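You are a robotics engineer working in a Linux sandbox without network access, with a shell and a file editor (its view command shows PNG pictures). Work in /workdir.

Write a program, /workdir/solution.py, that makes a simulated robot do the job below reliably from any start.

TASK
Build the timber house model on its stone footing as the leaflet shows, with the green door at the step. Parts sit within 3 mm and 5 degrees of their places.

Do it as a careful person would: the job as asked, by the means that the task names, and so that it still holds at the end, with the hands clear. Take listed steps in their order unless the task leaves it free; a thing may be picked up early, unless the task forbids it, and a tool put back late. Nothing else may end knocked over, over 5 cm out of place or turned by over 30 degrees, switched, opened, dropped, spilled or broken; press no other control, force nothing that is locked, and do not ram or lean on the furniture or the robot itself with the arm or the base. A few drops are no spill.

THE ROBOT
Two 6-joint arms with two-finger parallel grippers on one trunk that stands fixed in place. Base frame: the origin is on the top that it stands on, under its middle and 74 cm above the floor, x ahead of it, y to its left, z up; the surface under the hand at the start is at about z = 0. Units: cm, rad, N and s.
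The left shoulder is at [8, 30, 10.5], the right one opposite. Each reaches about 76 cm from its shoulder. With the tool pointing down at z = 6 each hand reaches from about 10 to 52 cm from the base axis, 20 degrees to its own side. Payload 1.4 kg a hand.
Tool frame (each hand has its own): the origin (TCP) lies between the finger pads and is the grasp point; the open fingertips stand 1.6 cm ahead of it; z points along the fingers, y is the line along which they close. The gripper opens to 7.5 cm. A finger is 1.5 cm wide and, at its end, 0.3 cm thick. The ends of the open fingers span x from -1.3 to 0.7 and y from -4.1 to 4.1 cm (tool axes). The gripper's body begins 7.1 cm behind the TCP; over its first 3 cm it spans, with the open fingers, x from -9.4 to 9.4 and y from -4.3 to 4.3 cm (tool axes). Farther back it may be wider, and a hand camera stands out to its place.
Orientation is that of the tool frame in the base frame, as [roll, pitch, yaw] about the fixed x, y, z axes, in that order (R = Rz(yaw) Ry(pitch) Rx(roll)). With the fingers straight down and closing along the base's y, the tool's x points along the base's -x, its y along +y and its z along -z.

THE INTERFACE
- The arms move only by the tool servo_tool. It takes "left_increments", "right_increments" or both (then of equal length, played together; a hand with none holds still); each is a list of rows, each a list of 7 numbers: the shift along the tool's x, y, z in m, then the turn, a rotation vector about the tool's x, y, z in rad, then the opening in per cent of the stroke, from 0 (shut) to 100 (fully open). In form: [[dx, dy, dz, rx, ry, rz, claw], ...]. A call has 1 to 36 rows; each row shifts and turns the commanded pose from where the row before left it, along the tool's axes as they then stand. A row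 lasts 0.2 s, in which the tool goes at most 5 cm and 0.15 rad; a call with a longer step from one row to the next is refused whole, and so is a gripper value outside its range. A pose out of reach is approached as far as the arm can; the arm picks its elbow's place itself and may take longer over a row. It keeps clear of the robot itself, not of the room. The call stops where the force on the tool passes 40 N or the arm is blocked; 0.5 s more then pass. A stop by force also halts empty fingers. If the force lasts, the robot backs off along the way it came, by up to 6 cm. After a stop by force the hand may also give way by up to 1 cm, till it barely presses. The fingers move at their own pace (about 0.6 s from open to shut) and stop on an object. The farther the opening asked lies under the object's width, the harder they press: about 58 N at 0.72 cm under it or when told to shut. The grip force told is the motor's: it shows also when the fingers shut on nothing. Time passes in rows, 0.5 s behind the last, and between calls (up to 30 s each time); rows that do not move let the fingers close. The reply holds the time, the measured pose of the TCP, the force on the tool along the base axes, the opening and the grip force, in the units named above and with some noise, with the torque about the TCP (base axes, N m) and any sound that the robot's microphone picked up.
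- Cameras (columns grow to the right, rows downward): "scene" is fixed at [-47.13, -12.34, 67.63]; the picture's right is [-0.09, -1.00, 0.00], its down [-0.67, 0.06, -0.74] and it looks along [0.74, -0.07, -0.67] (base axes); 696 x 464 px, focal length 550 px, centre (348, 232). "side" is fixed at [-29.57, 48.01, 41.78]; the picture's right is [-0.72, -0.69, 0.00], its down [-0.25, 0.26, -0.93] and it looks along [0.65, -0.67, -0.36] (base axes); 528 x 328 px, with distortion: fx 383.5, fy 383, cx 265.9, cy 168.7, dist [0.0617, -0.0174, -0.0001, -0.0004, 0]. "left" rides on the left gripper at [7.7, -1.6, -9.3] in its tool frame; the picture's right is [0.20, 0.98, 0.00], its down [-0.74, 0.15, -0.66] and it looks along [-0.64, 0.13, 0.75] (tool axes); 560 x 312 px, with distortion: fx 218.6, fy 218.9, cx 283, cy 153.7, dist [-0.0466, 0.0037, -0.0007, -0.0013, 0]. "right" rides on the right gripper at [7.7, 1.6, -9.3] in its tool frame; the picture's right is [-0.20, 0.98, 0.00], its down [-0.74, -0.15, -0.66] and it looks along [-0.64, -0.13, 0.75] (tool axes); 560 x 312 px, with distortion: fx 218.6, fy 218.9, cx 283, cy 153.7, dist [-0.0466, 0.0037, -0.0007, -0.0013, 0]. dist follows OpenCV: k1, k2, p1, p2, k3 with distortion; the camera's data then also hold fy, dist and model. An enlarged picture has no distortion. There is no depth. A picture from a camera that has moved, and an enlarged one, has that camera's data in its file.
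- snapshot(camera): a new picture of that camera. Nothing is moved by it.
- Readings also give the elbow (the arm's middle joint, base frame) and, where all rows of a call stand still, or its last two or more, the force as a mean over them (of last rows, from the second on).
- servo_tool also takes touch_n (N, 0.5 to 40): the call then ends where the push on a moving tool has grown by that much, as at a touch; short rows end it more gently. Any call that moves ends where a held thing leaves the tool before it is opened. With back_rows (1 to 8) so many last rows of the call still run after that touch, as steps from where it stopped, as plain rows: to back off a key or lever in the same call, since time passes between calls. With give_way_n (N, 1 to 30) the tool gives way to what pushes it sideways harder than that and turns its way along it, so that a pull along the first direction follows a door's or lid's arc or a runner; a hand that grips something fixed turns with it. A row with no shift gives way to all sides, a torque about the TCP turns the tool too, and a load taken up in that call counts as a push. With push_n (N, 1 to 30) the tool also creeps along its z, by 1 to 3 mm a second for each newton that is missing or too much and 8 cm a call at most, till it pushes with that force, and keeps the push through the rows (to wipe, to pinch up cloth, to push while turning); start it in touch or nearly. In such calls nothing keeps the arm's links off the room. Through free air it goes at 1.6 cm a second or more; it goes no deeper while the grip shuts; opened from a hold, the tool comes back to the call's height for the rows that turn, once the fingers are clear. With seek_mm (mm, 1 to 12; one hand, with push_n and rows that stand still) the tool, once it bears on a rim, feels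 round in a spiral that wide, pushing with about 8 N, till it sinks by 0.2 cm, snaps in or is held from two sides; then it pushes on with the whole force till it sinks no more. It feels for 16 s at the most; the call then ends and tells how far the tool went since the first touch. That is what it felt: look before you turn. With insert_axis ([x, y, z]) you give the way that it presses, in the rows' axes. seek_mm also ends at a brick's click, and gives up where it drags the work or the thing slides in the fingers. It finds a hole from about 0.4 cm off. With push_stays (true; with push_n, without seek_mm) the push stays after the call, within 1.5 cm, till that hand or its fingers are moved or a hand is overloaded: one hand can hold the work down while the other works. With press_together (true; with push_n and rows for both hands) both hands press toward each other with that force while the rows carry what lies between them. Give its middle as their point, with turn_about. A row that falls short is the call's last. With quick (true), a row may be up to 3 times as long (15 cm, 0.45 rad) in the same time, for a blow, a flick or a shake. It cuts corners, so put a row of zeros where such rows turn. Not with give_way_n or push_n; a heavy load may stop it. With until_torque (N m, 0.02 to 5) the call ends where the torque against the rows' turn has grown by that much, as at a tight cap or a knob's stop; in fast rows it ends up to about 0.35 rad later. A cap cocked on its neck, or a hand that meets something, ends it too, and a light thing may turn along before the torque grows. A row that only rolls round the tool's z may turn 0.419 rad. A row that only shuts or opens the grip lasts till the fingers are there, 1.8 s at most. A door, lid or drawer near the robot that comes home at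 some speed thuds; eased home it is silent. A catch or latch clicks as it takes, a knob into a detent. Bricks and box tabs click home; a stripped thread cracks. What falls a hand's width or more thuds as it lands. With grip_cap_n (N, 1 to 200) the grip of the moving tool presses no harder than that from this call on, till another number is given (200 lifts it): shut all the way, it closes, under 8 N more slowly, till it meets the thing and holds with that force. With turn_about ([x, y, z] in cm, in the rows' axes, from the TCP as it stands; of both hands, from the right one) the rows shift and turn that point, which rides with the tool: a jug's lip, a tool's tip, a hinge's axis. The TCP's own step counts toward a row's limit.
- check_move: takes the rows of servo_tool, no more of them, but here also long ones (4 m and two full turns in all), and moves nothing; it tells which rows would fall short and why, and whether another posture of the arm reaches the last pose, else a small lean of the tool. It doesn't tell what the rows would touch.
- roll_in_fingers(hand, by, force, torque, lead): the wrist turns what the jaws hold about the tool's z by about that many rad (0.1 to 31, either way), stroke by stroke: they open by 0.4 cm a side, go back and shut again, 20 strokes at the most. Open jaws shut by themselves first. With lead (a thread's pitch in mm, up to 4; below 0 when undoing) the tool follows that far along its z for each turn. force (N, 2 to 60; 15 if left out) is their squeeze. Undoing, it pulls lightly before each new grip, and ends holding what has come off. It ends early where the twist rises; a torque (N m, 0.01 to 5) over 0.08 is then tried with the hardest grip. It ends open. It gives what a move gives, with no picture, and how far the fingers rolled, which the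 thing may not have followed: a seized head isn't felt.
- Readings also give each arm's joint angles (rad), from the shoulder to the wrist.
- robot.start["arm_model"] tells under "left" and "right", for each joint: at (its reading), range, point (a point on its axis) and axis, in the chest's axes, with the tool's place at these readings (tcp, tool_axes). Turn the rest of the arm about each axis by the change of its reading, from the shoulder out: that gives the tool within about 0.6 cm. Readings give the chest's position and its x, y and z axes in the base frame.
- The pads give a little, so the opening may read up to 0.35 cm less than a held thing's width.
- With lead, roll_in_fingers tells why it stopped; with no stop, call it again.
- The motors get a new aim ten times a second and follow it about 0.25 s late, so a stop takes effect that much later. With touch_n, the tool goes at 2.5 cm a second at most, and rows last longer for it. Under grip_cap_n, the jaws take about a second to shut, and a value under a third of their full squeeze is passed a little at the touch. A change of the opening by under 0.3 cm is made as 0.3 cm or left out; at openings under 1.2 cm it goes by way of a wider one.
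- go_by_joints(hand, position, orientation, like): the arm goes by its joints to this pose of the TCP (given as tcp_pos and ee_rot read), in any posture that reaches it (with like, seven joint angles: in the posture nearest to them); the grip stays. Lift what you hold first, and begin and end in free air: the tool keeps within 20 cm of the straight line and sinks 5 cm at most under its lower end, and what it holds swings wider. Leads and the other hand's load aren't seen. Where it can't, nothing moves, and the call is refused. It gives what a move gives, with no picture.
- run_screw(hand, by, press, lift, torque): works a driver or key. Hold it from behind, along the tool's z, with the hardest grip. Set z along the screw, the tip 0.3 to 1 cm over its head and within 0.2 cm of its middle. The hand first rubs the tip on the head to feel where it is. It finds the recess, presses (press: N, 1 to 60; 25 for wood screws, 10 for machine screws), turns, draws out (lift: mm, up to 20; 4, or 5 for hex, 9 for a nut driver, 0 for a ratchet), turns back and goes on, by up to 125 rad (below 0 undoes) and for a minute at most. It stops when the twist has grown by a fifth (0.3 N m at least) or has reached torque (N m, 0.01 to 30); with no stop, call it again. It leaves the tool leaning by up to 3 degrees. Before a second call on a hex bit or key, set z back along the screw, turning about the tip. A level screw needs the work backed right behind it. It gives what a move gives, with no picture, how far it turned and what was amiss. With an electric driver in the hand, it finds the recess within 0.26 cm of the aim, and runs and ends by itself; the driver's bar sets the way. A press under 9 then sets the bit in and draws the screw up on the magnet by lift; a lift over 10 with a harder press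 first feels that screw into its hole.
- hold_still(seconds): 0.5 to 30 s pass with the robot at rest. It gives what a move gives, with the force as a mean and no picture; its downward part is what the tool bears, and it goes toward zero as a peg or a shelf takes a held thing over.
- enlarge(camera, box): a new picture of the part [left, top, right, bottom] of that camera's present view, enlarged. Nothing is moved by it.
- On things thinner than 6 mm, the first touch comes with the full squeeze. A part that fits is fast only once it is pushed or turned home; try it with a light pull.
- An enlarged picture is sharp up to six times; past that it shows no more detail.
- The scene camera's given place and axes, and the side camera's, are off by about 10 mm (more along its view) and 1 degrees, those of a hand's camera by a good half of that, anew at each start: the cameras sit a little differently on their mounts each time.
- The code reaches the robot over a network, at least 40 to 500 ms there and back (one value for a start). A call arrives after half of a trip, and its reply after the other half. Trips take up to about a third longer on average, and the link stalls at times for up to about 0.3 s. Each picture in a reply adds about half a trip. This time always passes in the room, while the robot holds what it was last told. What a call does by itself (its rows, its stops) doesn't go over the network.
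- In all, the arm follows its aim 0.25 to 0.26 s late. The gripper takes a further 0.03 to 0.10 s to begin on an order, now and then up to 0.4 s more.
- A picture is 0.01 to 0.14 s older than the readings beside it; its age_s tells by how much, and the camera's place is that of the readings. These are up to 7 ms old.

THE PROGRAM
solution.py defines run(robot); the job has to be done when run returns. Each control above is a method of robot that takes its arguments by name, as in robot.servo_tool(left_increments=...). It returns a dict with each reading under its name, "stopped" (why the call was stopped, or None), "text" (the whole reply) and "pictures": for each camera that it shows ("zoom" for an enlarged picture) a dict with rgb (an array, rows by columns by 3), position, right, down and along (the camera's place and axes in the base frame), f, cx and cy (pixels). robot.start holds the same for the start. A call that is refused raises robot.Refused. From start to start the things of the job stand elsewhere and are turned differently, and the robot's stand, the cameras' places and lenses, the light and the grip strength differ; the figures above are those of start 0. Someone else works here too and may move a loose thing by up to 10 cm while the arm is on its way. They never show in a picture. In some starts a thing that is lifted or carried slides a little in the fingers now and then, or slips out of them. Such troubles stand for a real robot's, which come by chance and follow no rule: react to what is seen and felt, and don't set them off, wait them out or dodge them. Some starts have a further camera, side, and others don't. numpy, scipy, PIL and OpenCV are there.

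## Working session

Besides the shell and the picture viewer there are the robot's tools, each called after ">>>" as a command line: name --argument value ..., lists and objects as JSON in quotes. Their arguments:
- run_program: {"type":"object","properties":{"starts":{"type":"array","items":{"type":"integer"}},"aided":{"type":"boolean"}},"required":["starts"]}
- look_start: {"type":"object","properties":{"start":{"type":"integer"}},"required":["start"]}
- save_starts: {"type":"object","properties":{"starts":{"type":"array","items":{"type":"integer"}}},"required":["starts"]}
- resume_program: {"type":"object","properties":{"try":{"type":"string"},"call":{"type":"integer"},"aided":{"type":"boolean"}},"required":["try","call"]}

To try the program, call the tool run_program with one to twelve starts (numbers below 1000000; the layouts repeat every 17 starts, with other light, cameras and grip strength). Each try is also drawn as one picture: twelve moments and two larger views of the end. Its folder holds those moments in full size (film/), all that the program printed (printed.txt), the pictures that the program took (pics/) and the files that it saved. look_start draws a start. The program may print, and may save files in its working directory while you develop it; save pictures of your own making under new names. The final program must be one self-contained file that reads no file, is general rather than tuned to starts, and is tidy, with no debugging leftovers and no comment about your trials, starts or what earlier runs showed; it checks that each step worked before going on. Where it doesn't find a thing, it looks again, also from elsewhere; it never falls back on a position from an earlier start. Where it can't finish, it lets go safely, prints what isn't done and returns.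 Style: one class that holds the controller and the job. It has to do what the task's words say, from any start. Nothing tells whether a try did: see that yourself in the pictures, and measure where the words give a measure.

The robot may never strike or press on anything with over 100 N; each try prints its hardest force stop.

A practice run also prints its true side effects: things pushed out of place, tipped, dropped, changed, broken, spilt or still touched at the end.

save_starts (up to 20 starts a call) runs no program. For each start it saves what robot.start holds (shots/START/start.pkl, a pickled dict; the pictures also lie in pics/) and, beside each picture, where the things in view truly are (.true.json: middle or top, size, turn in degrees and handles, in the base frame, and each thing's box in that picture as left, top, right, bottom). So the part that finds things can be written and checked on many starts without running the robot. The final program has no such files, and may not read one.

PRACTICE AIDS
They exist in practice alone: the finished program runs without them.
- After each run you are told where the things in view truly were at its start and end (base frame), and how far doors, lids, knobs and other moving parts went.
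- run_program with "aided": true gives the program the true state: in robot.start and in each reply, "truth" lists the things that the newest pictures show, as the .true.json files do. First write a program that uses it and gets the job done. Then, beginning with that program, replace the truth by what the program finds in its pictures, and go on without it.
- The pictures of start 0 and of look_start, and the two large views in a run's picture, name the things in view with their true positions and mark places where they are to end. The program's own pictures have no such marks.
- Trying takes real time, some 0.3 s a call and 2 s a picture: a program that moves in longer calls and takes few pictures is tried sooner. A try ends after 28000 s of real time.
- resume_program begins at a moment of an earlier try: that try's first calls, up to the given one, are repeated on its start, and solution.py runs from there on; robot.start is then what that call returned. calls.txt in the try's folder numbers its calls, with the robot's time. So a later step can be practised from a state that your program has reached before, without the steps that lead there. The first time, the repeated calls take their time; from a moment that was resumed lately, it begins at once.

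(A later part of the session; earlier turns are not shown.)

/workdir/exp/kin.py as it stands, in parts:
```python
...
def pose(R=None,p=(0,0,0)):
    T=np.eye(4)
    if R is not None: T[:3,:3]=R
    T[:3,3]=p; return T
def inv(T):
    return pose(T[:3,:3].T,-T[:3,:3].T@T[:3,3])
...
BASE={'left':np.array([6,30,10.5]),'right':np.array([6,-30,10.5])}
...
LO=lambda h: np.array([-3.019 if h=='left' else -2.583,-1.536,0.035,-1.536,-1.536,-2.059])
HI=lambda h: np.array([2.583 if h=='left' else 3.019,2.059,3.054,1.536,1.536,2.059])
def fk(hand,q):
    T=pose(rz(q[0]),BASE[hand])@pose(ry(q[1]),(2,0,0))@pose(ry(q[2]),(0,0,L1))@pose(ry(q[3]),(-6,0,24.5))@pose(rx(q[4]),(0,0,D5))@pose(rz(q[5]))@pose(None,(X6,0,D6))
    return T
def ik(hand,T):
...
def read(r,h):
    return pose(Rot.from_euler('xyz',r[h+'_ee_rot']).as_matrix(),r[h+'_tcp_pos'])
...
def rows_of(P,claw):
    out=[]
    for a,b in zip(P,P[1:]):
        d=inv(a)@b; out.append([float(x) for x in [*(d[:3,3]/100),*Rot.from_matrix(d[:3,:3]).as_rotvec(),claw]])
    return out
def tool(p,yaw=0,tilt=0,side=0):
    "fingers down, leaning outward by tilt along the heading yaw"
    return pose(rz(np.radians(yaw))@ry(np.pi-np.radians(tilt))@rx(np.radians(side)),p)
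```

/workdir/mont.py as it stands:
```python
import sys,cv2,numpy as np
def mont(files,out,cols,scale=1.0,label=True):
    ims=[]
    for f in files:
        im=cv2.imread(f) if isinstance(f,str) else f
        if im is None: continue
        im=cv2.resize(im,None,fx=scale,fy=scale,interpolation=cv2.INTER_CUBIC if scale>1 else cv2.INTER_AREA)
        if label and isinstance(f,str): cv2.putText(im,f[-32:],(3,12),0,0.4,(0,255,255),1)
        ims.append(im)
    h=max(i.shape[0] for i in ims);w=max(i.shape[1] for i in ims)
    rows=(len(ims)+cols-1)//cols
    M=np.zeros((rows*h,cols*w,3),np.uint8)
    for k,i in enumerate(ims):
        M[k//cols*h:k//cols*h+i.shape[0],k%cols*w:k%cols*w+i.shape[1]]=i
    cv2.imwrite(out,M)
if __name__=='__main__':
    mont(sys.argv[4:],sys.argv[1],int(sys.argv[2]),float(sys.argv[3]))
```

```bash
cd /workdir; ls runs/; cat runs/*/printed.txt | tail -n +17 | cut -c1-220; ls runs/003*/ runs/003*/pics | head -30
```

```text
002_start5
004_start5
roof {'position': array([-26.49, -34.79,  74.27]), 'right': array([ 0.5795, -0.815 ,  0.    ]), 'down': array([-0.5309, -0.3775, -0.7587]), 'along': array([ 0.6184,  0.4397, -0.6514]), 'f': 2688.7, 'cx': -314.3, 'cy': 92
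zero t0.9 real 0.3 err [ 0.   -0.03  0.  ] dq [-0.001   0.0003 -0.0008 -0.001  -0.001  -0.0016] fk [0.04 0.01 0.  ] F [0.1, -0.5, -0.1] None []
clock: 0.9
left_tcp_pos: [39.51, 29.54, 11.53]
left_ee_rot: [-3.134, -0.024, 3.141]
left_force: [0.1, -0.5, -0.1]
left_mean force: [-0.29, 0.06, 0.02]
left_wrist_torque: [0.01, 0.01, 0.01]
left_finger_gap: 7.49
left_grip_force: 0.1
left_joint angles: [0.009, 0.442, 0.0, 1.326, 1.396, 1.564, 0.009]
left_elbow: [19.31, 29.89, 34.38]
right_tcp_pos: [39.78, -29.58, 12.04]
right_ee_rot: [3.135, -0.028, 3.14]
right_force: [-0.8, -0.1, -0.3]
right_mean force: [0.09, 0.23, -0.09]
right_wrist_torque: [-0.03, -0.01, 0.01]
right_finger_gap: 7.49
right_grip_force: 0.1
right_joint angles: [0.007, 0.457, 0.0, 1.283, 1.428, 1.562, 0.01]
right_elbow: [19.7, -29.9, 34.2]
left joints allow a turn about the tool's z of: [2.094, -2.094]
chest position: [-0.02, -0.0, 10.5]
chest axes: [[1.0, 0.0, 0.0], [0.0, 1.0, 0.0], [0.0, 0.0, 1.0]]
zero t2.0 real 0.3 err [ 0.   -0.03  0.  ] dq [-0.001   0.0003 -0.0008 -0.001  -0.001  -0.0016] fk [0.04 0.01 0.  ] F [0.4, -0.3, 0.0] None []
up t4.3 real 0.6 err [-0.09  0.03 -0.05] dq [ 0.0016 -0.0019  0.0006  0.0026  0.0043  0.0031] fk [-0.   -0.02  0.07] F [0.2, 0.0, 1.2] None []
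zero t5.4 real 0.3 err [-0.09  0.02 -0.05] dq [ 0.0016 -0.0019  0.0006  0.0026  0.0043  0.0051] fk [0.   0.   0.07] F [0.3, -0.2, 0.9] None []
zero t6.6 real 0.4 err [-0.1   0.02 -0.05] dq [ 0.0016 -0.0019  0.0026  0.0026  0.0043  0.0031] fk [-0.03  0.    0.01] F [1.1, -0.3, 1.6] None []
zero t7.7 real 0.3 err [-0.1   0.02 -0.06] dq [ 0.0016 -0.0019  0.0026  0.0026  0.0043  0.0031] fk [-0.03  0.    0.02] F [1.3, 0.0, 0.6] None []
hold t10.5 real 0.6 err [-0.11  0.02 -0.06] dq [ 0.0016 -0.0019  0.0026  0.0026  0.0043  0.0031] fk [-0.02  0.    0.02] F [0.6, 0.5, 1.7] None []
d0+1 t11.6 real 0.4 err [-0.26  0.01 -0.07] dq [-0.     -0.0073  0.0075  0.0032  0.0038  0.0016] fk [-0.02  0.01  0.03] F [-0.1, -0.4, -0.2] None []
d0+1 t12.7 real 0.3 err [-0.37  0.03 -0.1 ] dq [-0.0016 -0.0106  0.0104  0.0036  0.0032  0.0001] fk [-0.01 -0.02  0.07] F [-0.8, 0.5, -1.0] None []
d0+1 t13.8 real 0.3 err [-0.38 -0.01 -0.11] dq [-0.0032 -0.009   0.0123  0.0021  0.0027 -0.0024] fk [ 0.01 -0.03 -0.01] F [-1.2, 0.9, -2.3] None []
d0+1 t14.9 real 0.3 err [-0.36  0.02 -0.14] dq [-0.0007 -0.0094  0.0122  0.0025  0.0021 -0.0028] fk [-0.    0.01  0.03] F [-1.6, -0.1, 0.4] None []
d0+1 t16.0 real 0.3 err [-0.36 -0.02 -0.17] dq [-0.0023 -0.0077  0.0112  0.0029  0.0016 -0.0043] fk [0.01 0.01 0.05] F [-1.4, -0.8, -0.2] None []
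d0+1 t17.1 real 0.4 err [-0.4  -0.04 -0.15] dq [-0.0038 -0.0091  0.0133  0.0033  0.0011 -0.0057] fk [-0.02  0.    0.  ] F [-2.3, 0.9, -2.1] None []
d0+1 t18.2 real 0.3 err [-0.37 -0.03 -0.12] dq [-0.0023 -0.0075  0.0113  0.0036  0.0006 -0.0071] fk [ 0.    0.02 -0.01] F [-1.3, -0.5, -0.7] None []
d0+1 t19.2 real 0.3 err [-0.41  0.06 -0.16] dq [-0.0008 -0.0099  0.0145  0.0039  0.0001 -0.0045] fk [-0.02  0.02  0.  ] F [-0.2, -0.4, -1.1] None []
d0-1 t20.3 real 0.3 err [-0.27  0.01 -0.16] dq [-0.0003 -0.0045  0.0093  0.0016  0.0006 -0.0051] fk [0.03 0.02 0.01] F [-0.7, 0.4, -0.3] None []
d0-1 t21.4 real 0.3 err [-0.12  0.02 -0.16] dq [ 0.0012  0.0009  0.0043  0.0013  0.0011 -0.0037] fk [0.03 0.01 0.01] F [-0.8, -0.7, -0.4] None []
d0-1 t22.5 real 0.4 err [ 0.01 -0.03 -0.15] dq [ 0.0007  0.0063 -0.0008  0.0029  0.0016 -0.0023] fk [-0.02  0.02 -0.01] F [1.2, 0.3, -0.6] None []
d0-1 t23.6 real 0.3 err [ 0.16 -0.06 -0.16] dq [ 0.0003  0.0116 -0.0058  0.0005  0.0021 -0.0008] fk [ 0.01 -0.02  0.01] F [0.5, -0.3, 0.8] None []
d0-1 t24.6 real 0.3 err [ 0.19 -0.04 -0.09] dq [ 0.0018  0.01   -0.0057  0.0001  0.0027  0.0006] fk [-0.01 -0.   -0.01] F [1.1, -0.9, 1.3] None []
d0-1 t25.8 real 0.3 err [ 0.23 -0.02 -0.03] dq [ 0.0034  0.0084 -0.0066 -0.0004  0.0032  0.0021] fk [-0.03  0.02 -0.  ] F [1.0, -0.3, 0.4] None []
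d0-1 t26.8 real 0.3 err [ 0.21  0.05 -0.09] dq [ 0.005   0.0087 -0.0045 -0.0008  0.0038  0.0036] fk [-0.02 -0.01 -0.01] F [0.9, 0.6, 0.3] None []
d0-1 t27.9 real 0.4 err [ 0.31 -0.03 -0.05] dq [ 0.0036  0.0121 -0.0094 -0.0014  0.0023  0.0031] fk [0.   0.02 0.  ] F [0.8, 0.4, 0.5] None []
d1+1 t29.0 real 0.3 err [ 0.25 -0.12 -0.09] dq [ 0.0002  0.0107 -0.0078 -0.0035  0.0024 -0.002 ] fk [ 0.04 -0.01  0.05] F [1.9, -0.5, 1.2] None []
d1+1 t30.1 real 0.3 err [ 0.14 -0.17 -0.14] dq [-0.0043  0.0082 -0.0022 -0.0036  0.0006 -0.0051] fk [ 0.01 -0.03  0.  ] F [1.8, 0.2, 1.3] None []
d1+1 t31.1 real 0.3 err [ 0.01 -0.14 -0.22] dq [-0.0057  0.0047  0.0034 -0.0037 -0.0013 -0.0082] fk [ 0.01 -0.05  0.01] F [1.0, -1.0, 1.5] None []
d1+1 t32.2 real 0.3 err [ 0.04 -0.19 -0.25] dq [-0.0062  0.0062  0.0021 -0.0038 -0.0031 -0.0113] fk [ 0.02 -0.    0.04] F [1.2, -1.1, -0.1] None []
d1+1 t33.3 real 0.5 err [ 0.07 -0.18 -0.17] dq [-0.0066  0.0057  0.0008 -0.004  -0.005  -0.0115] fk [ 0.02 -0.    0.02] F [0.9, -0.2, 0.9] None []
d1+1 t34.3 real 0.3 err [ 0.11 -0.11 -0.13] dq [-0.0051  0.0051 -0.0005 -0.0041 -0.0069 -0.0096] fk [0.02 0.   0.03] F [0.2, 0.2, 0.5] None []
d1+1 t35.4 real 0.3 err [ 0.13 -0.15 -0.14] dq [-0.0086  0.0065 -0.0018 -0.0043 -0.0088 -0.0118] fk [ 0.02 -0.04  0.04] F [0.2, -1.1, 0.6] None []
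d1+1 t36.5 real 0.3 err [ 0.13 -0.13 -0.09] dq [-0.0072  0.0049 -0.003  -0.0045 -0.0107 -0.012 ] fk [0.05 0.01 0.07] F [1.1, -1.0, -0.2] None []
d1-1 t37.5 real 0.3 err [ 0.12 -0.03 -0.09] dq [-0.0036  0.0055 -0.0018 -0.0043 -0.0088 -0.0068] fk [ 0.06 -0.    0.01] F [0.9, -0.2, 0.9] None []
d1-1 t38.6 real 0.5 err [ 0.11  0.08 -0.08] dq [-0.0001  0.0021  0.0015 -0.0041 -0.0069 -0.0016] fk [ 0. -0. -0.] F [0.8, -0.1, 1.3] None []
d1-1 t39.7 real 0.3 err [ 0.03 -0.09 -0.1 ] dq [-0.0046  0.0007  0.0008 -0.004  -0.005  -0.0025] fk [0.04 0.01 0.08] F [0.6, 0.3, -0.1] None []
d1-1 t40.8 real 0.3 err [ 0.01  0.01 -0.08] dq [-0.0032 -0.0008  0.0041 -0.0038 -0.0031 -0.0013] fk [-0.01 -0.05 -0.  ] F [0.2, 0.4, -0.3] None []
d1-1 t41.9 real 0.3 err [-0.03  0.   -0.08] dq [-0.0007 -0.0023  0.0054 -0.0037 -0.0033  0.0008] fk [ 0.01  0.04 -0.  ] F [1.2, 0.1, 0.3] None []
d1-1 t43.0 real 0.3 err [-0.03  0.08 -0.07] dq [ 0.0007 -0.0018  0.0048 -0.0036  0.0006  0.0039] fk [ 0.02 -0.05 -0.01] F [0.3, 0.8, -0.3] None []
d1-1 t44.1 real 0.5 err [-0.1   0.06 -0.09] dq [ 0.0012 -0.0033  0.0062 -0.0035  0.0004  0.004 ] fk [ 0.06 -0.    0.01] F [-0.2, 0.4, -0.7] None []
d1-1 t45.2 real 0.3 err [-0.11  0.07 -0.08] dq [ 0.0016 -0.0049  0.0076 -0.0034  0.0023  0.0031] fk [ 0.02 -0.02  0.  ] F [-2.0, 0.2, -0.6] None []
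d2+1 t46.3 real 0.3 err [-0.12  0.02 -0.11] dq [ 0.0016 -0.0064  0.0121 -0.0054  0.0023  0.0021] fk [-0.01  0.03 -0.05] F [-1.1, 1.1, -1.3] None []
d2+1 t47.4 real 0.3 err [-0.03  0.01 -0.02] dq [ 0.0016 -0.0069  0.0076 -0.0064  0.0023  0.0021] fk [-0.    0.02  0.01] F [-1.3, -0.3, -1.0] None []
d2+1 t48.5 real 0.3 err [-0.12  0.02 -0.07] dq [ 0.0016 -0.0084  0.0111 -0.0054  0.0023  0.0021] fk [-0.01  0.03 -0.01] F [-0.9, 1.1, -1.9] None []
d2+1 t49.6 real 0.6 err [-0.08  0.05 -0.11] dq [ 0.0016 -0.0059  0.0097 -0.0064  0.0023  0.0031] fk [ 0.02 -0.01  0.02] F [-0.6, -0.7, -0.8] None []
d2+1 t50.6 real 0.3 err [-0.13  0.04 -0.24] dq [ 0.0016 -0.0075  0.0174 -0.0105  0.0023  0.0021] fk [ 0.02  0.01 -0.01] F [-0.5, 0.1, -0.8] None []
d2+1 t51.7 real 0.3 err [-0.11  0.04 -0.21] dq [ 0.0016 -0.0092  0.017  -0.0115  0.0023  0.0021] fk [0.02 0.   0.01] F [-1.0, 0.1, -0.3] None []
d2+1 t52.8 real 0.3 err [-0.03  0.02 -0.13] dq [ 0.0016 -0.0078  0.0118 -0.0086  0.0023  0.0021] fk [-0.03  0.01  0.04] F [-1.5, 0.5, -1.7] None []
d2+1 t53.9 real 0.3 err [-0.11  0.02 -0.18] dq [ 0.0016 -0.0095  0.0146 -0.0097  0.0023  0.0021] fk [0.02 0.02 0.06] F [-0.8, 0.5, -0.8] None []
d2-1 t54.9 real 0.5 err [-0.09  0.02 -0.05] dq [ 0.0016 -0.0058  0.0068 -0.0036  0.0023  0.0021] fk [0.01 0.02 0.03] F [0.1, 0.6, -0.6] None []
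d2-1 t56.0 real 0.3 err [-0.09  0.04  0.1 ] dq [ 0.0016 -0.0062  0.001   0.0025  0.0023  0.0021] fk [-0.04  0.01  0.02] F [0.0, 0.4, 0.9] None []
d2-1 t57.1 real 0.3 err [-0.04 -0.02  0.22] dq [-0.0004 -0.0045 -0.0046  0.0035  0.0023  0.0021] fk [-0.02 -0.    0.02] F [0.5, -1.0, 1.0] None []
d2-1 t58.2 real 0.3 err [0.02 0.09 0.27] dq [ 0.0056 -0.0029 -0.0093  0.0066  0.0023  0.0021] fk [-0.01  0.04  0.04] F [-0.3, -0.3, 1.6] None []
d2-1 t59.3 real 0.3 err [0.02 0.07 0.2 ] dq [ 0.0036 -0.0014 -0.0079  0.0056  0.0023  0.0021] fk [-0.01  0.    0.04] F [0.1, -0.5, 0.8] None []
d2-1 t60.4 real 0.5 err [0.01 0.01 0.13] dq [ 0.0016  0.0001 -0.0064  0.0056  0.0023  0.0021] fk [-0.03  0.01  0.03] F [0.4, -0.1, 0.6] None []
d2-1 t61.5 real 0.3 err [-0.04 -0.03  0.03] dq [-0.0004  0.0016 -0.0059  0.0046  0.0023  0.0021] fk [ 0.03 -0.01  0.08] F [1.3, -0.8, 1.0] None []
d2-1 t62.5 real 0.3 err [ 0.05 -0.02  0.07] dq [ 0.0016  0.0031 -0.0064  0.0036  0.0023  0.0021] fk [0.   0.02 0.02] F [0.1, -0.5, 0.2] None []
big(3, 0, 0) t63.9 real 0.4 err [-0.41  0.07 -0.16] dq [-0.0035 -0.0104  0.016   0.0009 -0.0056 -0.0082] fk [ 0.01 -0.01  0.  ] F [-2.5, 0.6, -1.4] None []
zero t65.0 real 0.3 err [-0.39  0.07 -0.13] dq [-0.0035 -0.0104  0.015   0.0009 -0.0076 -0.0082] fk [ 0.02  0.01 -0.  ] F [-0.7, -0.2, -1.6] None []
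big(-3, 0, 0) t66.3 real 0.6 err [0.33 0.07 0.12] dq [ 0.0056  0.0051 -0.0074 -0.0044  0.0023  0.0071] fk [-0.02 -0.   -0.02] F [1.2, -0.2, 1.9] None []
zero t67.4 real 0.3 err [0.33 0.06 0.11] dq [ 0.0056  0.0051 -0.0074 -0.0044  0.0023  0.0071] fk [-0.02  0.01 -0.01] F [1.2, -0.4, 1.2] None []
big(0, -3, 0) t68.8 real 0.4 err [-0.1   0.16 -0.02] dq [ 0.0049 -0.0072  0.0083 -0.0034  0.0049  0.0052] fk [ 0.01 -0.03 -0.01] F [-1.0, 0.6, -2.0] None []
zero t69.9 real 0.3 err [-0.11  0.15 -0.01] dq [ 0.0049 -0.0072  0.0083 -0.0034  0.0049  0.0052] fk [ 0.02 -0.02 -0.02] F [-1.1, 0.7, -1.0] None []
big(0, 3, 0) t71.2 real 0.4 err [ 0.13 -0.09 -0.11] dq [-0.0054  0.0051 -0.0004 -0.0044 -0.0097 -0.0089] fk [0.01 0.02 0.01] F [0.4, -0.8, 1.3] None []
zero t72.2 real 0.6 err [ 0.13 -0.08 -0.11] dq [-0.0054  0.0051 -0.0004 -0.0034 -0.0097 -0.0089] fk [-0.01  0.01  0.  ] F [1.4, -0.3, 0.5] None []
big(0, 0, -4) t73.5 real 0.4 err [-0.01 -0.02 -0.17] dq [-0.0034  0.0031  0.0012 -0.     -0.0097 -0.0089] fk [0.01 0.05 0.05] F [2.1, -1.1, 1.0] None []
zero t74.6 real 0.3 err [-0.02 -0.02 -0.17] dq [-0.0034  0.0031  0.0012 -0.     -0.0097 -0.0089] fk [0.02 0.05 0.05] F [0.7, -0.7, 1.8] None []
big(0, 0, 4) t75.8 real 0.4 err [-0.22  0.07 -0.16] dq [-0.0034 -0.0169  0.0236 -0.0134 -0.0077 -0.0069] fk [-0.01  0.   -0.02] F [0.0, 0.2, -1.7] None []
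zero t76.9 real 0.3 err [-0.22  0.07 -0.16] dq [-0.0034 -0.0169  0.0236 -0.0134 -0.0077 -0.0069] fk [-0.01  0.   -0.02] F [-1.3, 0.5, -1.0] None []
1.01247239112854 taken ['stopped', 'text', 'taken', 'pictures']
0.5065755844116211 1.92 times; it has an f, cx and cy of its own ['stopped', 'text', '1.92 times; it has an f, cx and cy of its own', 'pictures']
{'position': array([22.2 , 23.15, 24.87]), 'right': array([ 0.0636,  0.9958, -0.0653]), 'down': array([0.4831, 0.0265, 0.8752]), 'along': array([ 0.8733, -0.0872, -0.4794]), 'f': 419.2, 'cx': 285.0, 'cy': 306.9, 'age_s':
{'position': array([22.2 , 23.15, 24.87]), 'right': array([ 0.0636,  0.9958, -0.0653]), 'down': array([0.4831, 0.0265, 0.8752]), 'along': array([ 0.8733, -0.0872, -0.4794]), 'f': 196.8, 'cx': 281.1, 'cy': 152.8, 'age_s':
{'position': array([22.2 , 23.15, 24.88]), 'right': array([ 0.0636,  0.9958, -0.0653]), 'down': array([0.483 , 0.0265, 0.8752]), 'along': array([ 0.8733, -0.0872, -0.4794]), 'f': 333.6, 'cx': 331.5, 'cy': 240.6, 'age_s':
left hand would fall short: row 1 (row 1: joint 4 at its end (1 is at the shoulder); short by 22.6 cm and 0.0 rad; no clear posture reaches the last pose from here)ls: cannot access 'runs/003*/': No such file or directory
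ls: cannot access 'runs/003*/pics': No such file or directory
```

```bash
cd /workdir; ls runs/004_start5/pics runs/004_start5; python3 mont.py v/a.png 2 1.2 $(ls runs/004_start5/pics/*.png | tail -4); grep -h -A0 -o '{"name": "house leaflet[^}]*}' shots/*/pics/*.true.json | sort | uniq | cut -c1-150 | head -30
```

```text
runs/004_start5:
calls.txt
e1.pkl
film
film.png
pics
printed.txt
solution.py

runs/004_start5/pics:
000_left.json
000_left.png
000_right.json
000_right.png
000_scene.json
000_scene.png
000_side.json
000_side.png
082_left.json
082_left.png
083_zoom.json
083_zoom.png
084_zoom.json
084_zoom.png
085_zoom.json
085_zoom.png
--
{"name": "house leaflet", "centre": [48.7, 0.1, 13.3], "size": [42.0, 19.3, 26.5], "yaw": -47.0, "tilt": 0, "foot_top_z": [0.0, 26.5], "box": [-10, -1
{"name": "house leaflet", "centre": [48.7, 0.1, 13.3], "size": [42.0, 19.3, 26.5], "yaw": -47.0, "tilt": 0, "foot_top_z": [0.0, 26.5], "box": [145, 99
{"name": "house leaflet", "centre": [48.7, 0.1, 13.3], "size": [42.0, 19.3, 26.5], "yaw": -47.0, "tilt": 0, "foot_top_z": [0.0, 26.5], "box": [391, 5,
{"name": "house leaflet", "centre": [48.7, 0.1, 13.3], "size": [42.0, 19.3, 26.5], "yaw": -47.0, "tilt": 0, "foot_top_z": [0.0, 26.5], "box": [89, 87,
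```

View /workdir/v/a.png

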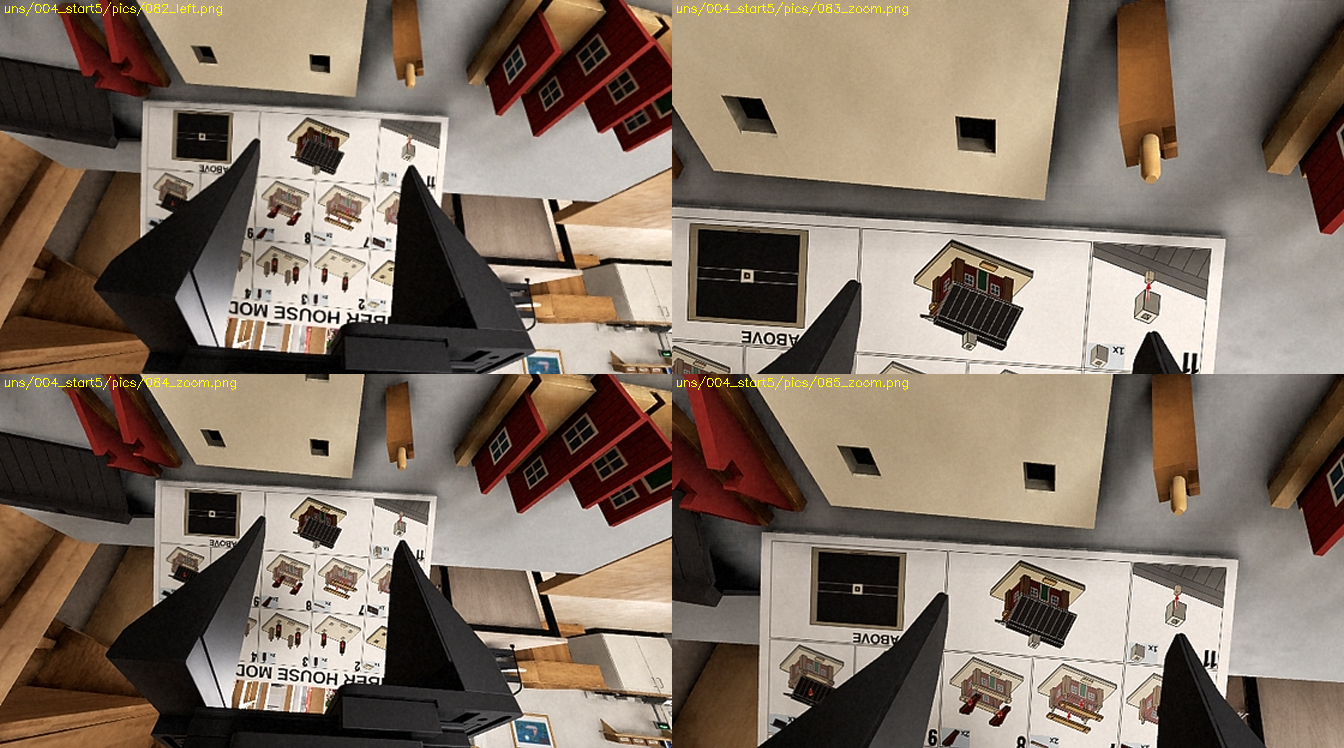

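```bash
cd /workdir; cat > exp/drv.py <<'E'
class Drv:
    def __init__(s,robot):
        s.robot=robot; s.r=robot.start; s.C={h:read(s.r,h) for h in BASE}; s.claw={h:100 for h in BASE}; s.log=[]
    def play(s,h,P,**k):
        rows=rows_of([s.C[h]]+P,s.claw[h])
        for i in range(0,len(rows),36):
            s.r=s.robot.servo_tool(**{h+'_increments':rows[i:i+36]},**k)
        s.C[h]=P[-1]
        if s.r['stopped']: print('STOP',s.r['stopped'])
        return s.r
    def joint(s,h,B):
        a=ik(h,s.C[h]); b=ik(h,B); assert b is not None and (b>LO(h)).all() and (b<HI(h)).all(),(B,b)
        n=int(np.abs(b-a).sum()/0.13)+1
        return s.play(h,[fk(h,a+(b-a)*k/n) for k in range(1,n+1)])
    def line(s,h,B,step=1.5,extra=0,**k):
        A=s.C[h]; D=inv(A)@B; rv=Rot.from_matrix(D[:3,:3]).as_rotvec()
        n=max(1,int(np.ceil(max(np.linalg.norm(D[:3,3])/step,np.linalg.norm(rv)/0.08))))
        return s.play(h,[A@pose(Rot.from_rotvec(rv*k/n).as_matrix(),D[:3,3]*k/n) for k in range(1,n+1)]+[B]*extra,**k)
    def settle(s,h,B,n=2):
        for i in range(n):
            q=ik(h,read(s.r,h)); s.line(h,fk(h,ik(h,s.C[h])+ik(h,B)-q))
    def grip(s,h,c,**k):
        s.claw[h]=c; return s.play(h,[s.C[h]],**k)
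    def pic(s,cam,box=None,tag=''):
        if box is None: r=s.robot.snapshot(camera=cam); p=r['pictures'][cam]
        else: r=s.robot.enlarge(camera=cam,box=[int(b) for b in box]); p=r['pictures']['zoom']
        s.log.append(dict(tag=tag,cam=cam,pic=p,truth=r.get('truth'),read={k:v for k,v in s.r.items() if k not in('pictures','truth','arm_model')},cmd={h:s.C[h].copy() for h in s.C}))
        return r
    def zoom_on(s,cam,X,size,tag=''):
        p=s.last[cam] if cam in('scene','side') else None
        if p is None:
            T=read(s.r,cam)@CAM[cam]; f,cx,cy,W,H=218.6,283,153.7,560,312
        else:
            T=pose(np.array([p['right'],p['down'],p['along']]).T,p['position']); f,cx,cy=p['f'],p['cx'],p['cy']; H,W=p['rgb'].shape[:2]
        c=(inv(T)@[*X,1])[:3]; u,v=cx+f*c[0]/c[2],cy+f*c[1]/c[2]; hh=min(H/2,f*size/2/c[2]); ww=hh*W/H
        u=np.clip(u,ww,W-ww); v=np.clip(v,hh,H-hh)
        return s.pic(cam,[u-ww,v-hh,u+ww,v+hh],tag)
    def save(s,n): pickle.dump(s.log,open(n,'wb'))
def _cam(sg):
    R=np.array([[0.2*sg,0.98,0],[-0.74,0.15*sg,-0.66],[-0.64,0.13*sg,0.75]]).T
    u,_,vt=np.linalg.svd(R); return pose(u@vt,(7.7,-1.6*sg,-9.3))
CAM={'left':_cam(1),'right':_cam(-1)}
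def ok(h,T,m=0.05):
    q=ik(h,T); return q is not None and (q>LO(h)+m).all() and (q<HI(h)-m).all()
E
cat > exp/e2.py <<'E'
def run(robot):
    d=Drv(robot); rng=np.random.default_rng(0)
    F=np.array([t['centre'] for t in robot.start['truth'] if t['name']=='stone footing'][0]); F[2]=2.5
    for h in ['right','left']:
        n=0
        while n<22:
            p=np.array([rng.uniform(20,37),rng.uniform(-16,8) if h=='right' else rng.uniform(2,30),rng.uniform(13.5,19) ])
            T=tool(p,rng.uniform(-130,130),rng.uniform(-25,25),rng.uniform(-25,25))
            if not ok(h,T): continue
            Tc=T@CAM[h]; c=(inv(Tc)@[*F,1])[:3]
            if c[2]<10 or abs(c[0]/c[2])>0.45 or not -0.42<c[1]/c[2]<-0.02: continue
            a=ik(h,d.C[h]); b=ik(h,T)
            P=[fk(h,a+(b-a)*t) for t in np.linspace(0,1,12)]
            if min(x[2,3] for x in P[2:])<12.5 or max(x[0,3] for x in P[3:])>39: continue
            d.joint(h,T); d.pic(h,[60,0,500,245],'foot'); n+=1
        if h=='right': d.joint(h,tool([28,-25,17],0,5))
    d.save('log.pkl')
E
cat exp/kin.py exp/drv.py exp/e2.py > solution.py; python3 -c "
import pickle,numpy as np,sys
sys.path.insert(0,'exp')
from kin import *
for s in [0,1,7]:
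  st=pickle.load(open(f'shots/{s}/start.pkl','rb'))
  for h in ['left','right']:
    p=st['pictures'][h]; T=pose(np.array([p['right'],p['down'],p['along']]).T,p['position']); print(h,(inv(read(st,h))@T)[:3].round(3).tolist())
"
```

```text
left [[0.204, -0.739, -0.642, 7.723], [0.979, 0.153, 0.134, -1.641], [-0.001, -0.656, 0.755, -9.363]]
right [[-0.201, -0.739, -0.643, 7.686], [0.98, -0.152, -0.132, 1.645], [0.0, -0.656, 0.755, -9.299]]
left [[0.203, -0.739, -0.643, 7.735], [0.979, 0.153, 0.134, -1.635], [-0.0, -0.657, 0.754, -9.363]]
right [[-0.202, -0.739, -0.643, 7.706], [0.979, -0.153, -0.132, 1.527], [-0.001, -0.656, 0.755, -9.323]]
left [[0.2, -0.738, -0.644, 7.723], [0.98, 0.15, 0.133, -1.619], [-0.001, -0.658, 0.753, -9.354]]
right [[-0.204, -0.738, -0.643, 7.672], [0.979, -0.155, -0.134, 1.628], [-0.001, -0.657, 0.754, -9.286]]
```

>>> run_program --starts '[5,7,10]' --aided true

```text
start 5: the program ran to its end; ended at 221 s after 89 calls; force stops 0; side effects: none; picture: runs/005_start5/film.png
truly, at the start (base frame, cm): stone footing middle [35.6, 12.7, 1.3], turned -93.0 degrees; corner post middle [20.6, 30.3, 4.9], turned -70.0 degrees; corner post middle [35.2, 26.2, 4.9], turned 18.0 degrees; corner post middle [26.2, 39.1, 4.9], turned -106.0 degrees; corner post middle [27.9, 56.0, 4.9], turned 17.0 degrees; window wall middle [37.8, 41.6, 3.9], turned -8.0 degrees; end wall middle [37.1, 36.1, 3.9], turned -8.0 degrees; end wall middle [38.5, 47.0, 3.9], turned -8.0 degrees; door wall middle [39.3, 52.5, 3.9], turned -8.0 degrees; wall plate middle [20.1, 5.9, 0.5], turned -93.0 degrees; wall plate middle [24.7, -8.0, 0.5], turned -90.0 degrees; gable middle [38.8, -1.6, 2.3], turned -99.0 degrees; gable middle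 [40.5, -6.5, 2.3], turned -90.0 degrees; ridge beam middle [28.8, -9.8, 2.6], turned -84.0 degrees; roof middle [48.9, -20.4, 3.2], turned -102.0 degrees; chimney middle [28.4, -22.3, 1.5], turned -79.0 degrees
truly, at the end (base frame, cm): stone footing middle [35.6, 12.7, 1.3], turned -93.0 degrees; corner post middle [20.6, 30.3, 4.9], turned -70.0 degrees; corner post middle [35.2, 26.2, 4.9], turned 18.0 degrees; corner post middle [26.2, 39.1, 4.9], turned -106.0 degrees; corner post middle [27.9, 56.0, 4.9], turned 17.0 degrees; window wall middle [37.8, 41.6, 3.9], turned -8.0 degrees; end wall middle [37.1, 36.1, 3.9], turned -8.0 degrees; end wall middle [38.5, 47.0, 3.9], turned -8.0 degrees; door wall middle [39.3, 52.5, 3.9], turned -8.0 degrees; wall plate middle [20.1, 5.9, 0.5], turned -93.0 degrees; wall plate middle [24.7, -8.0, 0.5], turned -90.0 degrees; gable middle [38.8, -1.6, 2.3], turned -99.0 degrees; gable middle [40.5, -6.5, 2.3], turned -90.0 degrees; ridge beam middle [28.8, -9.8, 2.6], turned -84.0 degrees; roof middle [48.9, -20.4, 3.2], turned -102.0 degrees; chimney middle [28.4, -22.3, 1.5], turned -79.0 degrees

start 7: the program ran to its end; ended at 226 s after 90 calls; force stops 0; side effects: none; picture: runs/005_start7/film.png
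truly, at the start (base frame, cm): stone footing middle [33.9, 15.8, 1.3], turned -86.0 degrees; corner post middle [19.5, 28.4, 4.9], turned -54.0 degrees; corner post middle [29.3, 43.5, 4.9], turned -26.0 degrees; corner post middle [20.9, 41.5, 4.9], turned -93.0 degrees; corner post middle [26.1, 54.1, 4.9], turned 8.0 degrees; window wall middle [38.8, 42.7, 3.9], turned 4.0 degrees; end wall middle [39.1, 37.2, 3.9], turned 4.0 degrees; end wall middle [38.4, 48.2, 3.9], turned 4.0 degrees; door wall middle [38.0, 53.7, 3.9], turned 4.0 degrees; wall plate middle [19.7, -0.2, 0.5], turned -90.0 degrees; wall plate middle [24.4, -7.2, 0.5], turned -89.0 degrees; gable middle [41.2, -0.6, 2.3], turned -95.0 degrees; gable middle [41.1, -6.7, 2.3], turned -86.0 degrees; ridge beam middle [31.0, -9.5, 2.6], turned -83.0 degrees; roof middle [44.8, -21.5, 3.2], turned -73.0 degrees; chimney middle [30.2, -26.3, 1.5], turned -75.0 degrees
truly, at the end (base frame, cm): stone footing middle [33.9, 15.8, 1.3], turned -86.0 degrees; corner post middle [19.5, 28.4, 4.9], turned -54.0 degrees; corner post middle [29.3, 43.5, 4.9], turned -26.0 degrees; corner post middle [20.9, 41.5, 4.9], turned -93.0 degrees; corner post middle [26.1, 54.1, 4.9], turned 8.0 degrees; window wall middle [38.8, 42.7, 3.9], turned 4.0 degrees; end wall middle [39.1, 37.2, 3.9], turned 4.0 degrees; end wall middle [38.4, 48.2, 3.9], turned 4.0 degrees; door wall middle [38.0, 53.7, 3.9], turned 4.0 degrees; wall plate middle [19.7, -0.2, 0.5], turned -90.0 degrees; wall plate middle [24.4, -7.2, 0.5], turned -89.0 degrees; gable middle [41.2, -0.6, 2.3], turned -95.0 degrees; gable middle [41.1, -6.7, 2.3], turned -86.0 degrees; ridge beam middle [31.0, -9.5, 2.6], turned -83.0 degrees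; roof middle [44.8, -21.5, 3.2], turned -73.0 degrees; chimney middle [30.2, -26.3, 1.5], turned -75.0 degrees

start 10: the program ran to its end; ended at 208 s after 89 calls; force stops 0; side effects: none; picture: runs/005_start10/film.png
truly, at the start (base frame, cm): stone footing middle [36.2, 15.8, 1.3], turned -56.0 degrees; corner post middle [29.0, 33.2, 4.9], turned -80.0 degrees; corner post middle [23.0, 34.8, 4.9], turned -15.0 degrees; corner post middle [28.6, 41.6, 4.9], turned -60.0 degrees; corner post middle [13.0, 47.0, 4.9], turned -27.0 degrees; window wall middle [37.3, 42.2, 3.9], turned 2.0 degrees; end wall middle [37.5, 36.7, 3.9], turned 2.0 degrees; end wall middle [37.2, 47.7, 3.9], turned 2.0 degrees; door wall middle [37.0, 53.2, 3.9], turned 2.0 degrees; wall plate middle [15.0, -0.6, 0.5], turned -104.0 degrees; wall plate middle [22.4, -6.7, 0.5], turned -101.0 degrees; gable middle [37.9, -2.3, 2.3], turned -90.0 degrees; gable middle [37.7, -8.6, 2.3], turned -90.0 degrees; ridge beam middle [28.7, -9.2, 2.6], turned -85.0 degrees; roof middle [46.9, -23.2, 3.2], turned -66.0 degrees; chimney middle [18.0, -22.6, 1.5], turned -118.0 degrees
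truly, at the end (base frame, cm): stone footing middle [36.2, 15.8, 1.3], turned -56.0 degrees; corner post middle [29.0, 33.2, 4.9], turned -80.0 degrees; corner post middle [23.0, 34.8, 4.9], turned -15.0 degrees; corner post middle [28.6, 41.6, 4.9], turned -60.0 degrees; corner post middle [13.0, 47.0, 4.9], turned -27.0 degrees; window wall middle [37.3, 42.2, 3.9], turned 2.0 degrees; end wall middle [37.5, 36.7, 3.9], turned 2.0 degrees; end wall middle [37.2, 47.7, 3.9], turned 2.0 degrees; door wall middle [37.0, 53.2, 3.9], turned 2.0 degrees; wall plate middle [15.0, -0.6, 0.5], turned -104.0 degrees; wall plate middle [22.4, -6.7, 0.5], turned -101.0 degrees; gable middle [37.9, -2.3, 2.3], turned -90.0 degrees; gable middle [37.7, -8.6, 2.3], turned -90.0 degrees; ridge beam middle [28.7, -9.2, 2.6], turned -85.0 degrees; roof middle [46.9, -23.2, 3.2], turned -66.0 degrees; chimney middle [18.0, -22.6, 1.5], turned -118.0 degrees
```

```bash
cd /workdir; python3 mont.py v/a.png 3 0.8 $(ls runs/005_start5/pics/*zoom.png | sed -n '1p;5p;9p;25p;30p;35p') $(ls runs/005_start7/pics/*zoom.png | sed -n '1p;25p;30p') $(ls runs/005_start10/pics/*zoom.png | sed -n '1p;25p;30p'); python3 -c "
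import pickle
L=pickle.load(open('runs/005_start5/log.pkl','rb')); print(L[0]['truth'][:2]); print(L[25]['truth'][:2])"
```

```text
[{'name': 'stone footing', 'centre': [35.6, 12.7, 1.3], 'size': [20.0, 16.0, 2.5], 'yaw': -93.0, 'tilt': 0, 'foot_top_z': [0.0, 2.5]}, {'name': 'corner post', 'centre': [20.6, 30.3, 4.9], 'size': [2.0, 2.0, 9.8], 'yaw': -70.0, 'tilt': 0, 'foot_top_z': [0.0, 9.8]}]
[{'name': 'stone footing', 'centre': [35.6, 12.7, 1.3], 'size': [20.0, 16.0, 2.5], 'yaw': -93.0, 'tilt': 0, 'foot_top_z': [0.0, 2.5]}, {'name': 'corner post', 'centre': [20.6, 30.3, 4.9], 'size': [2.0, 2.0, 9.8], 'yaw': -70.0, 'tilt': 0, 'foot_top_z': [0.0, 9.8]}]
```

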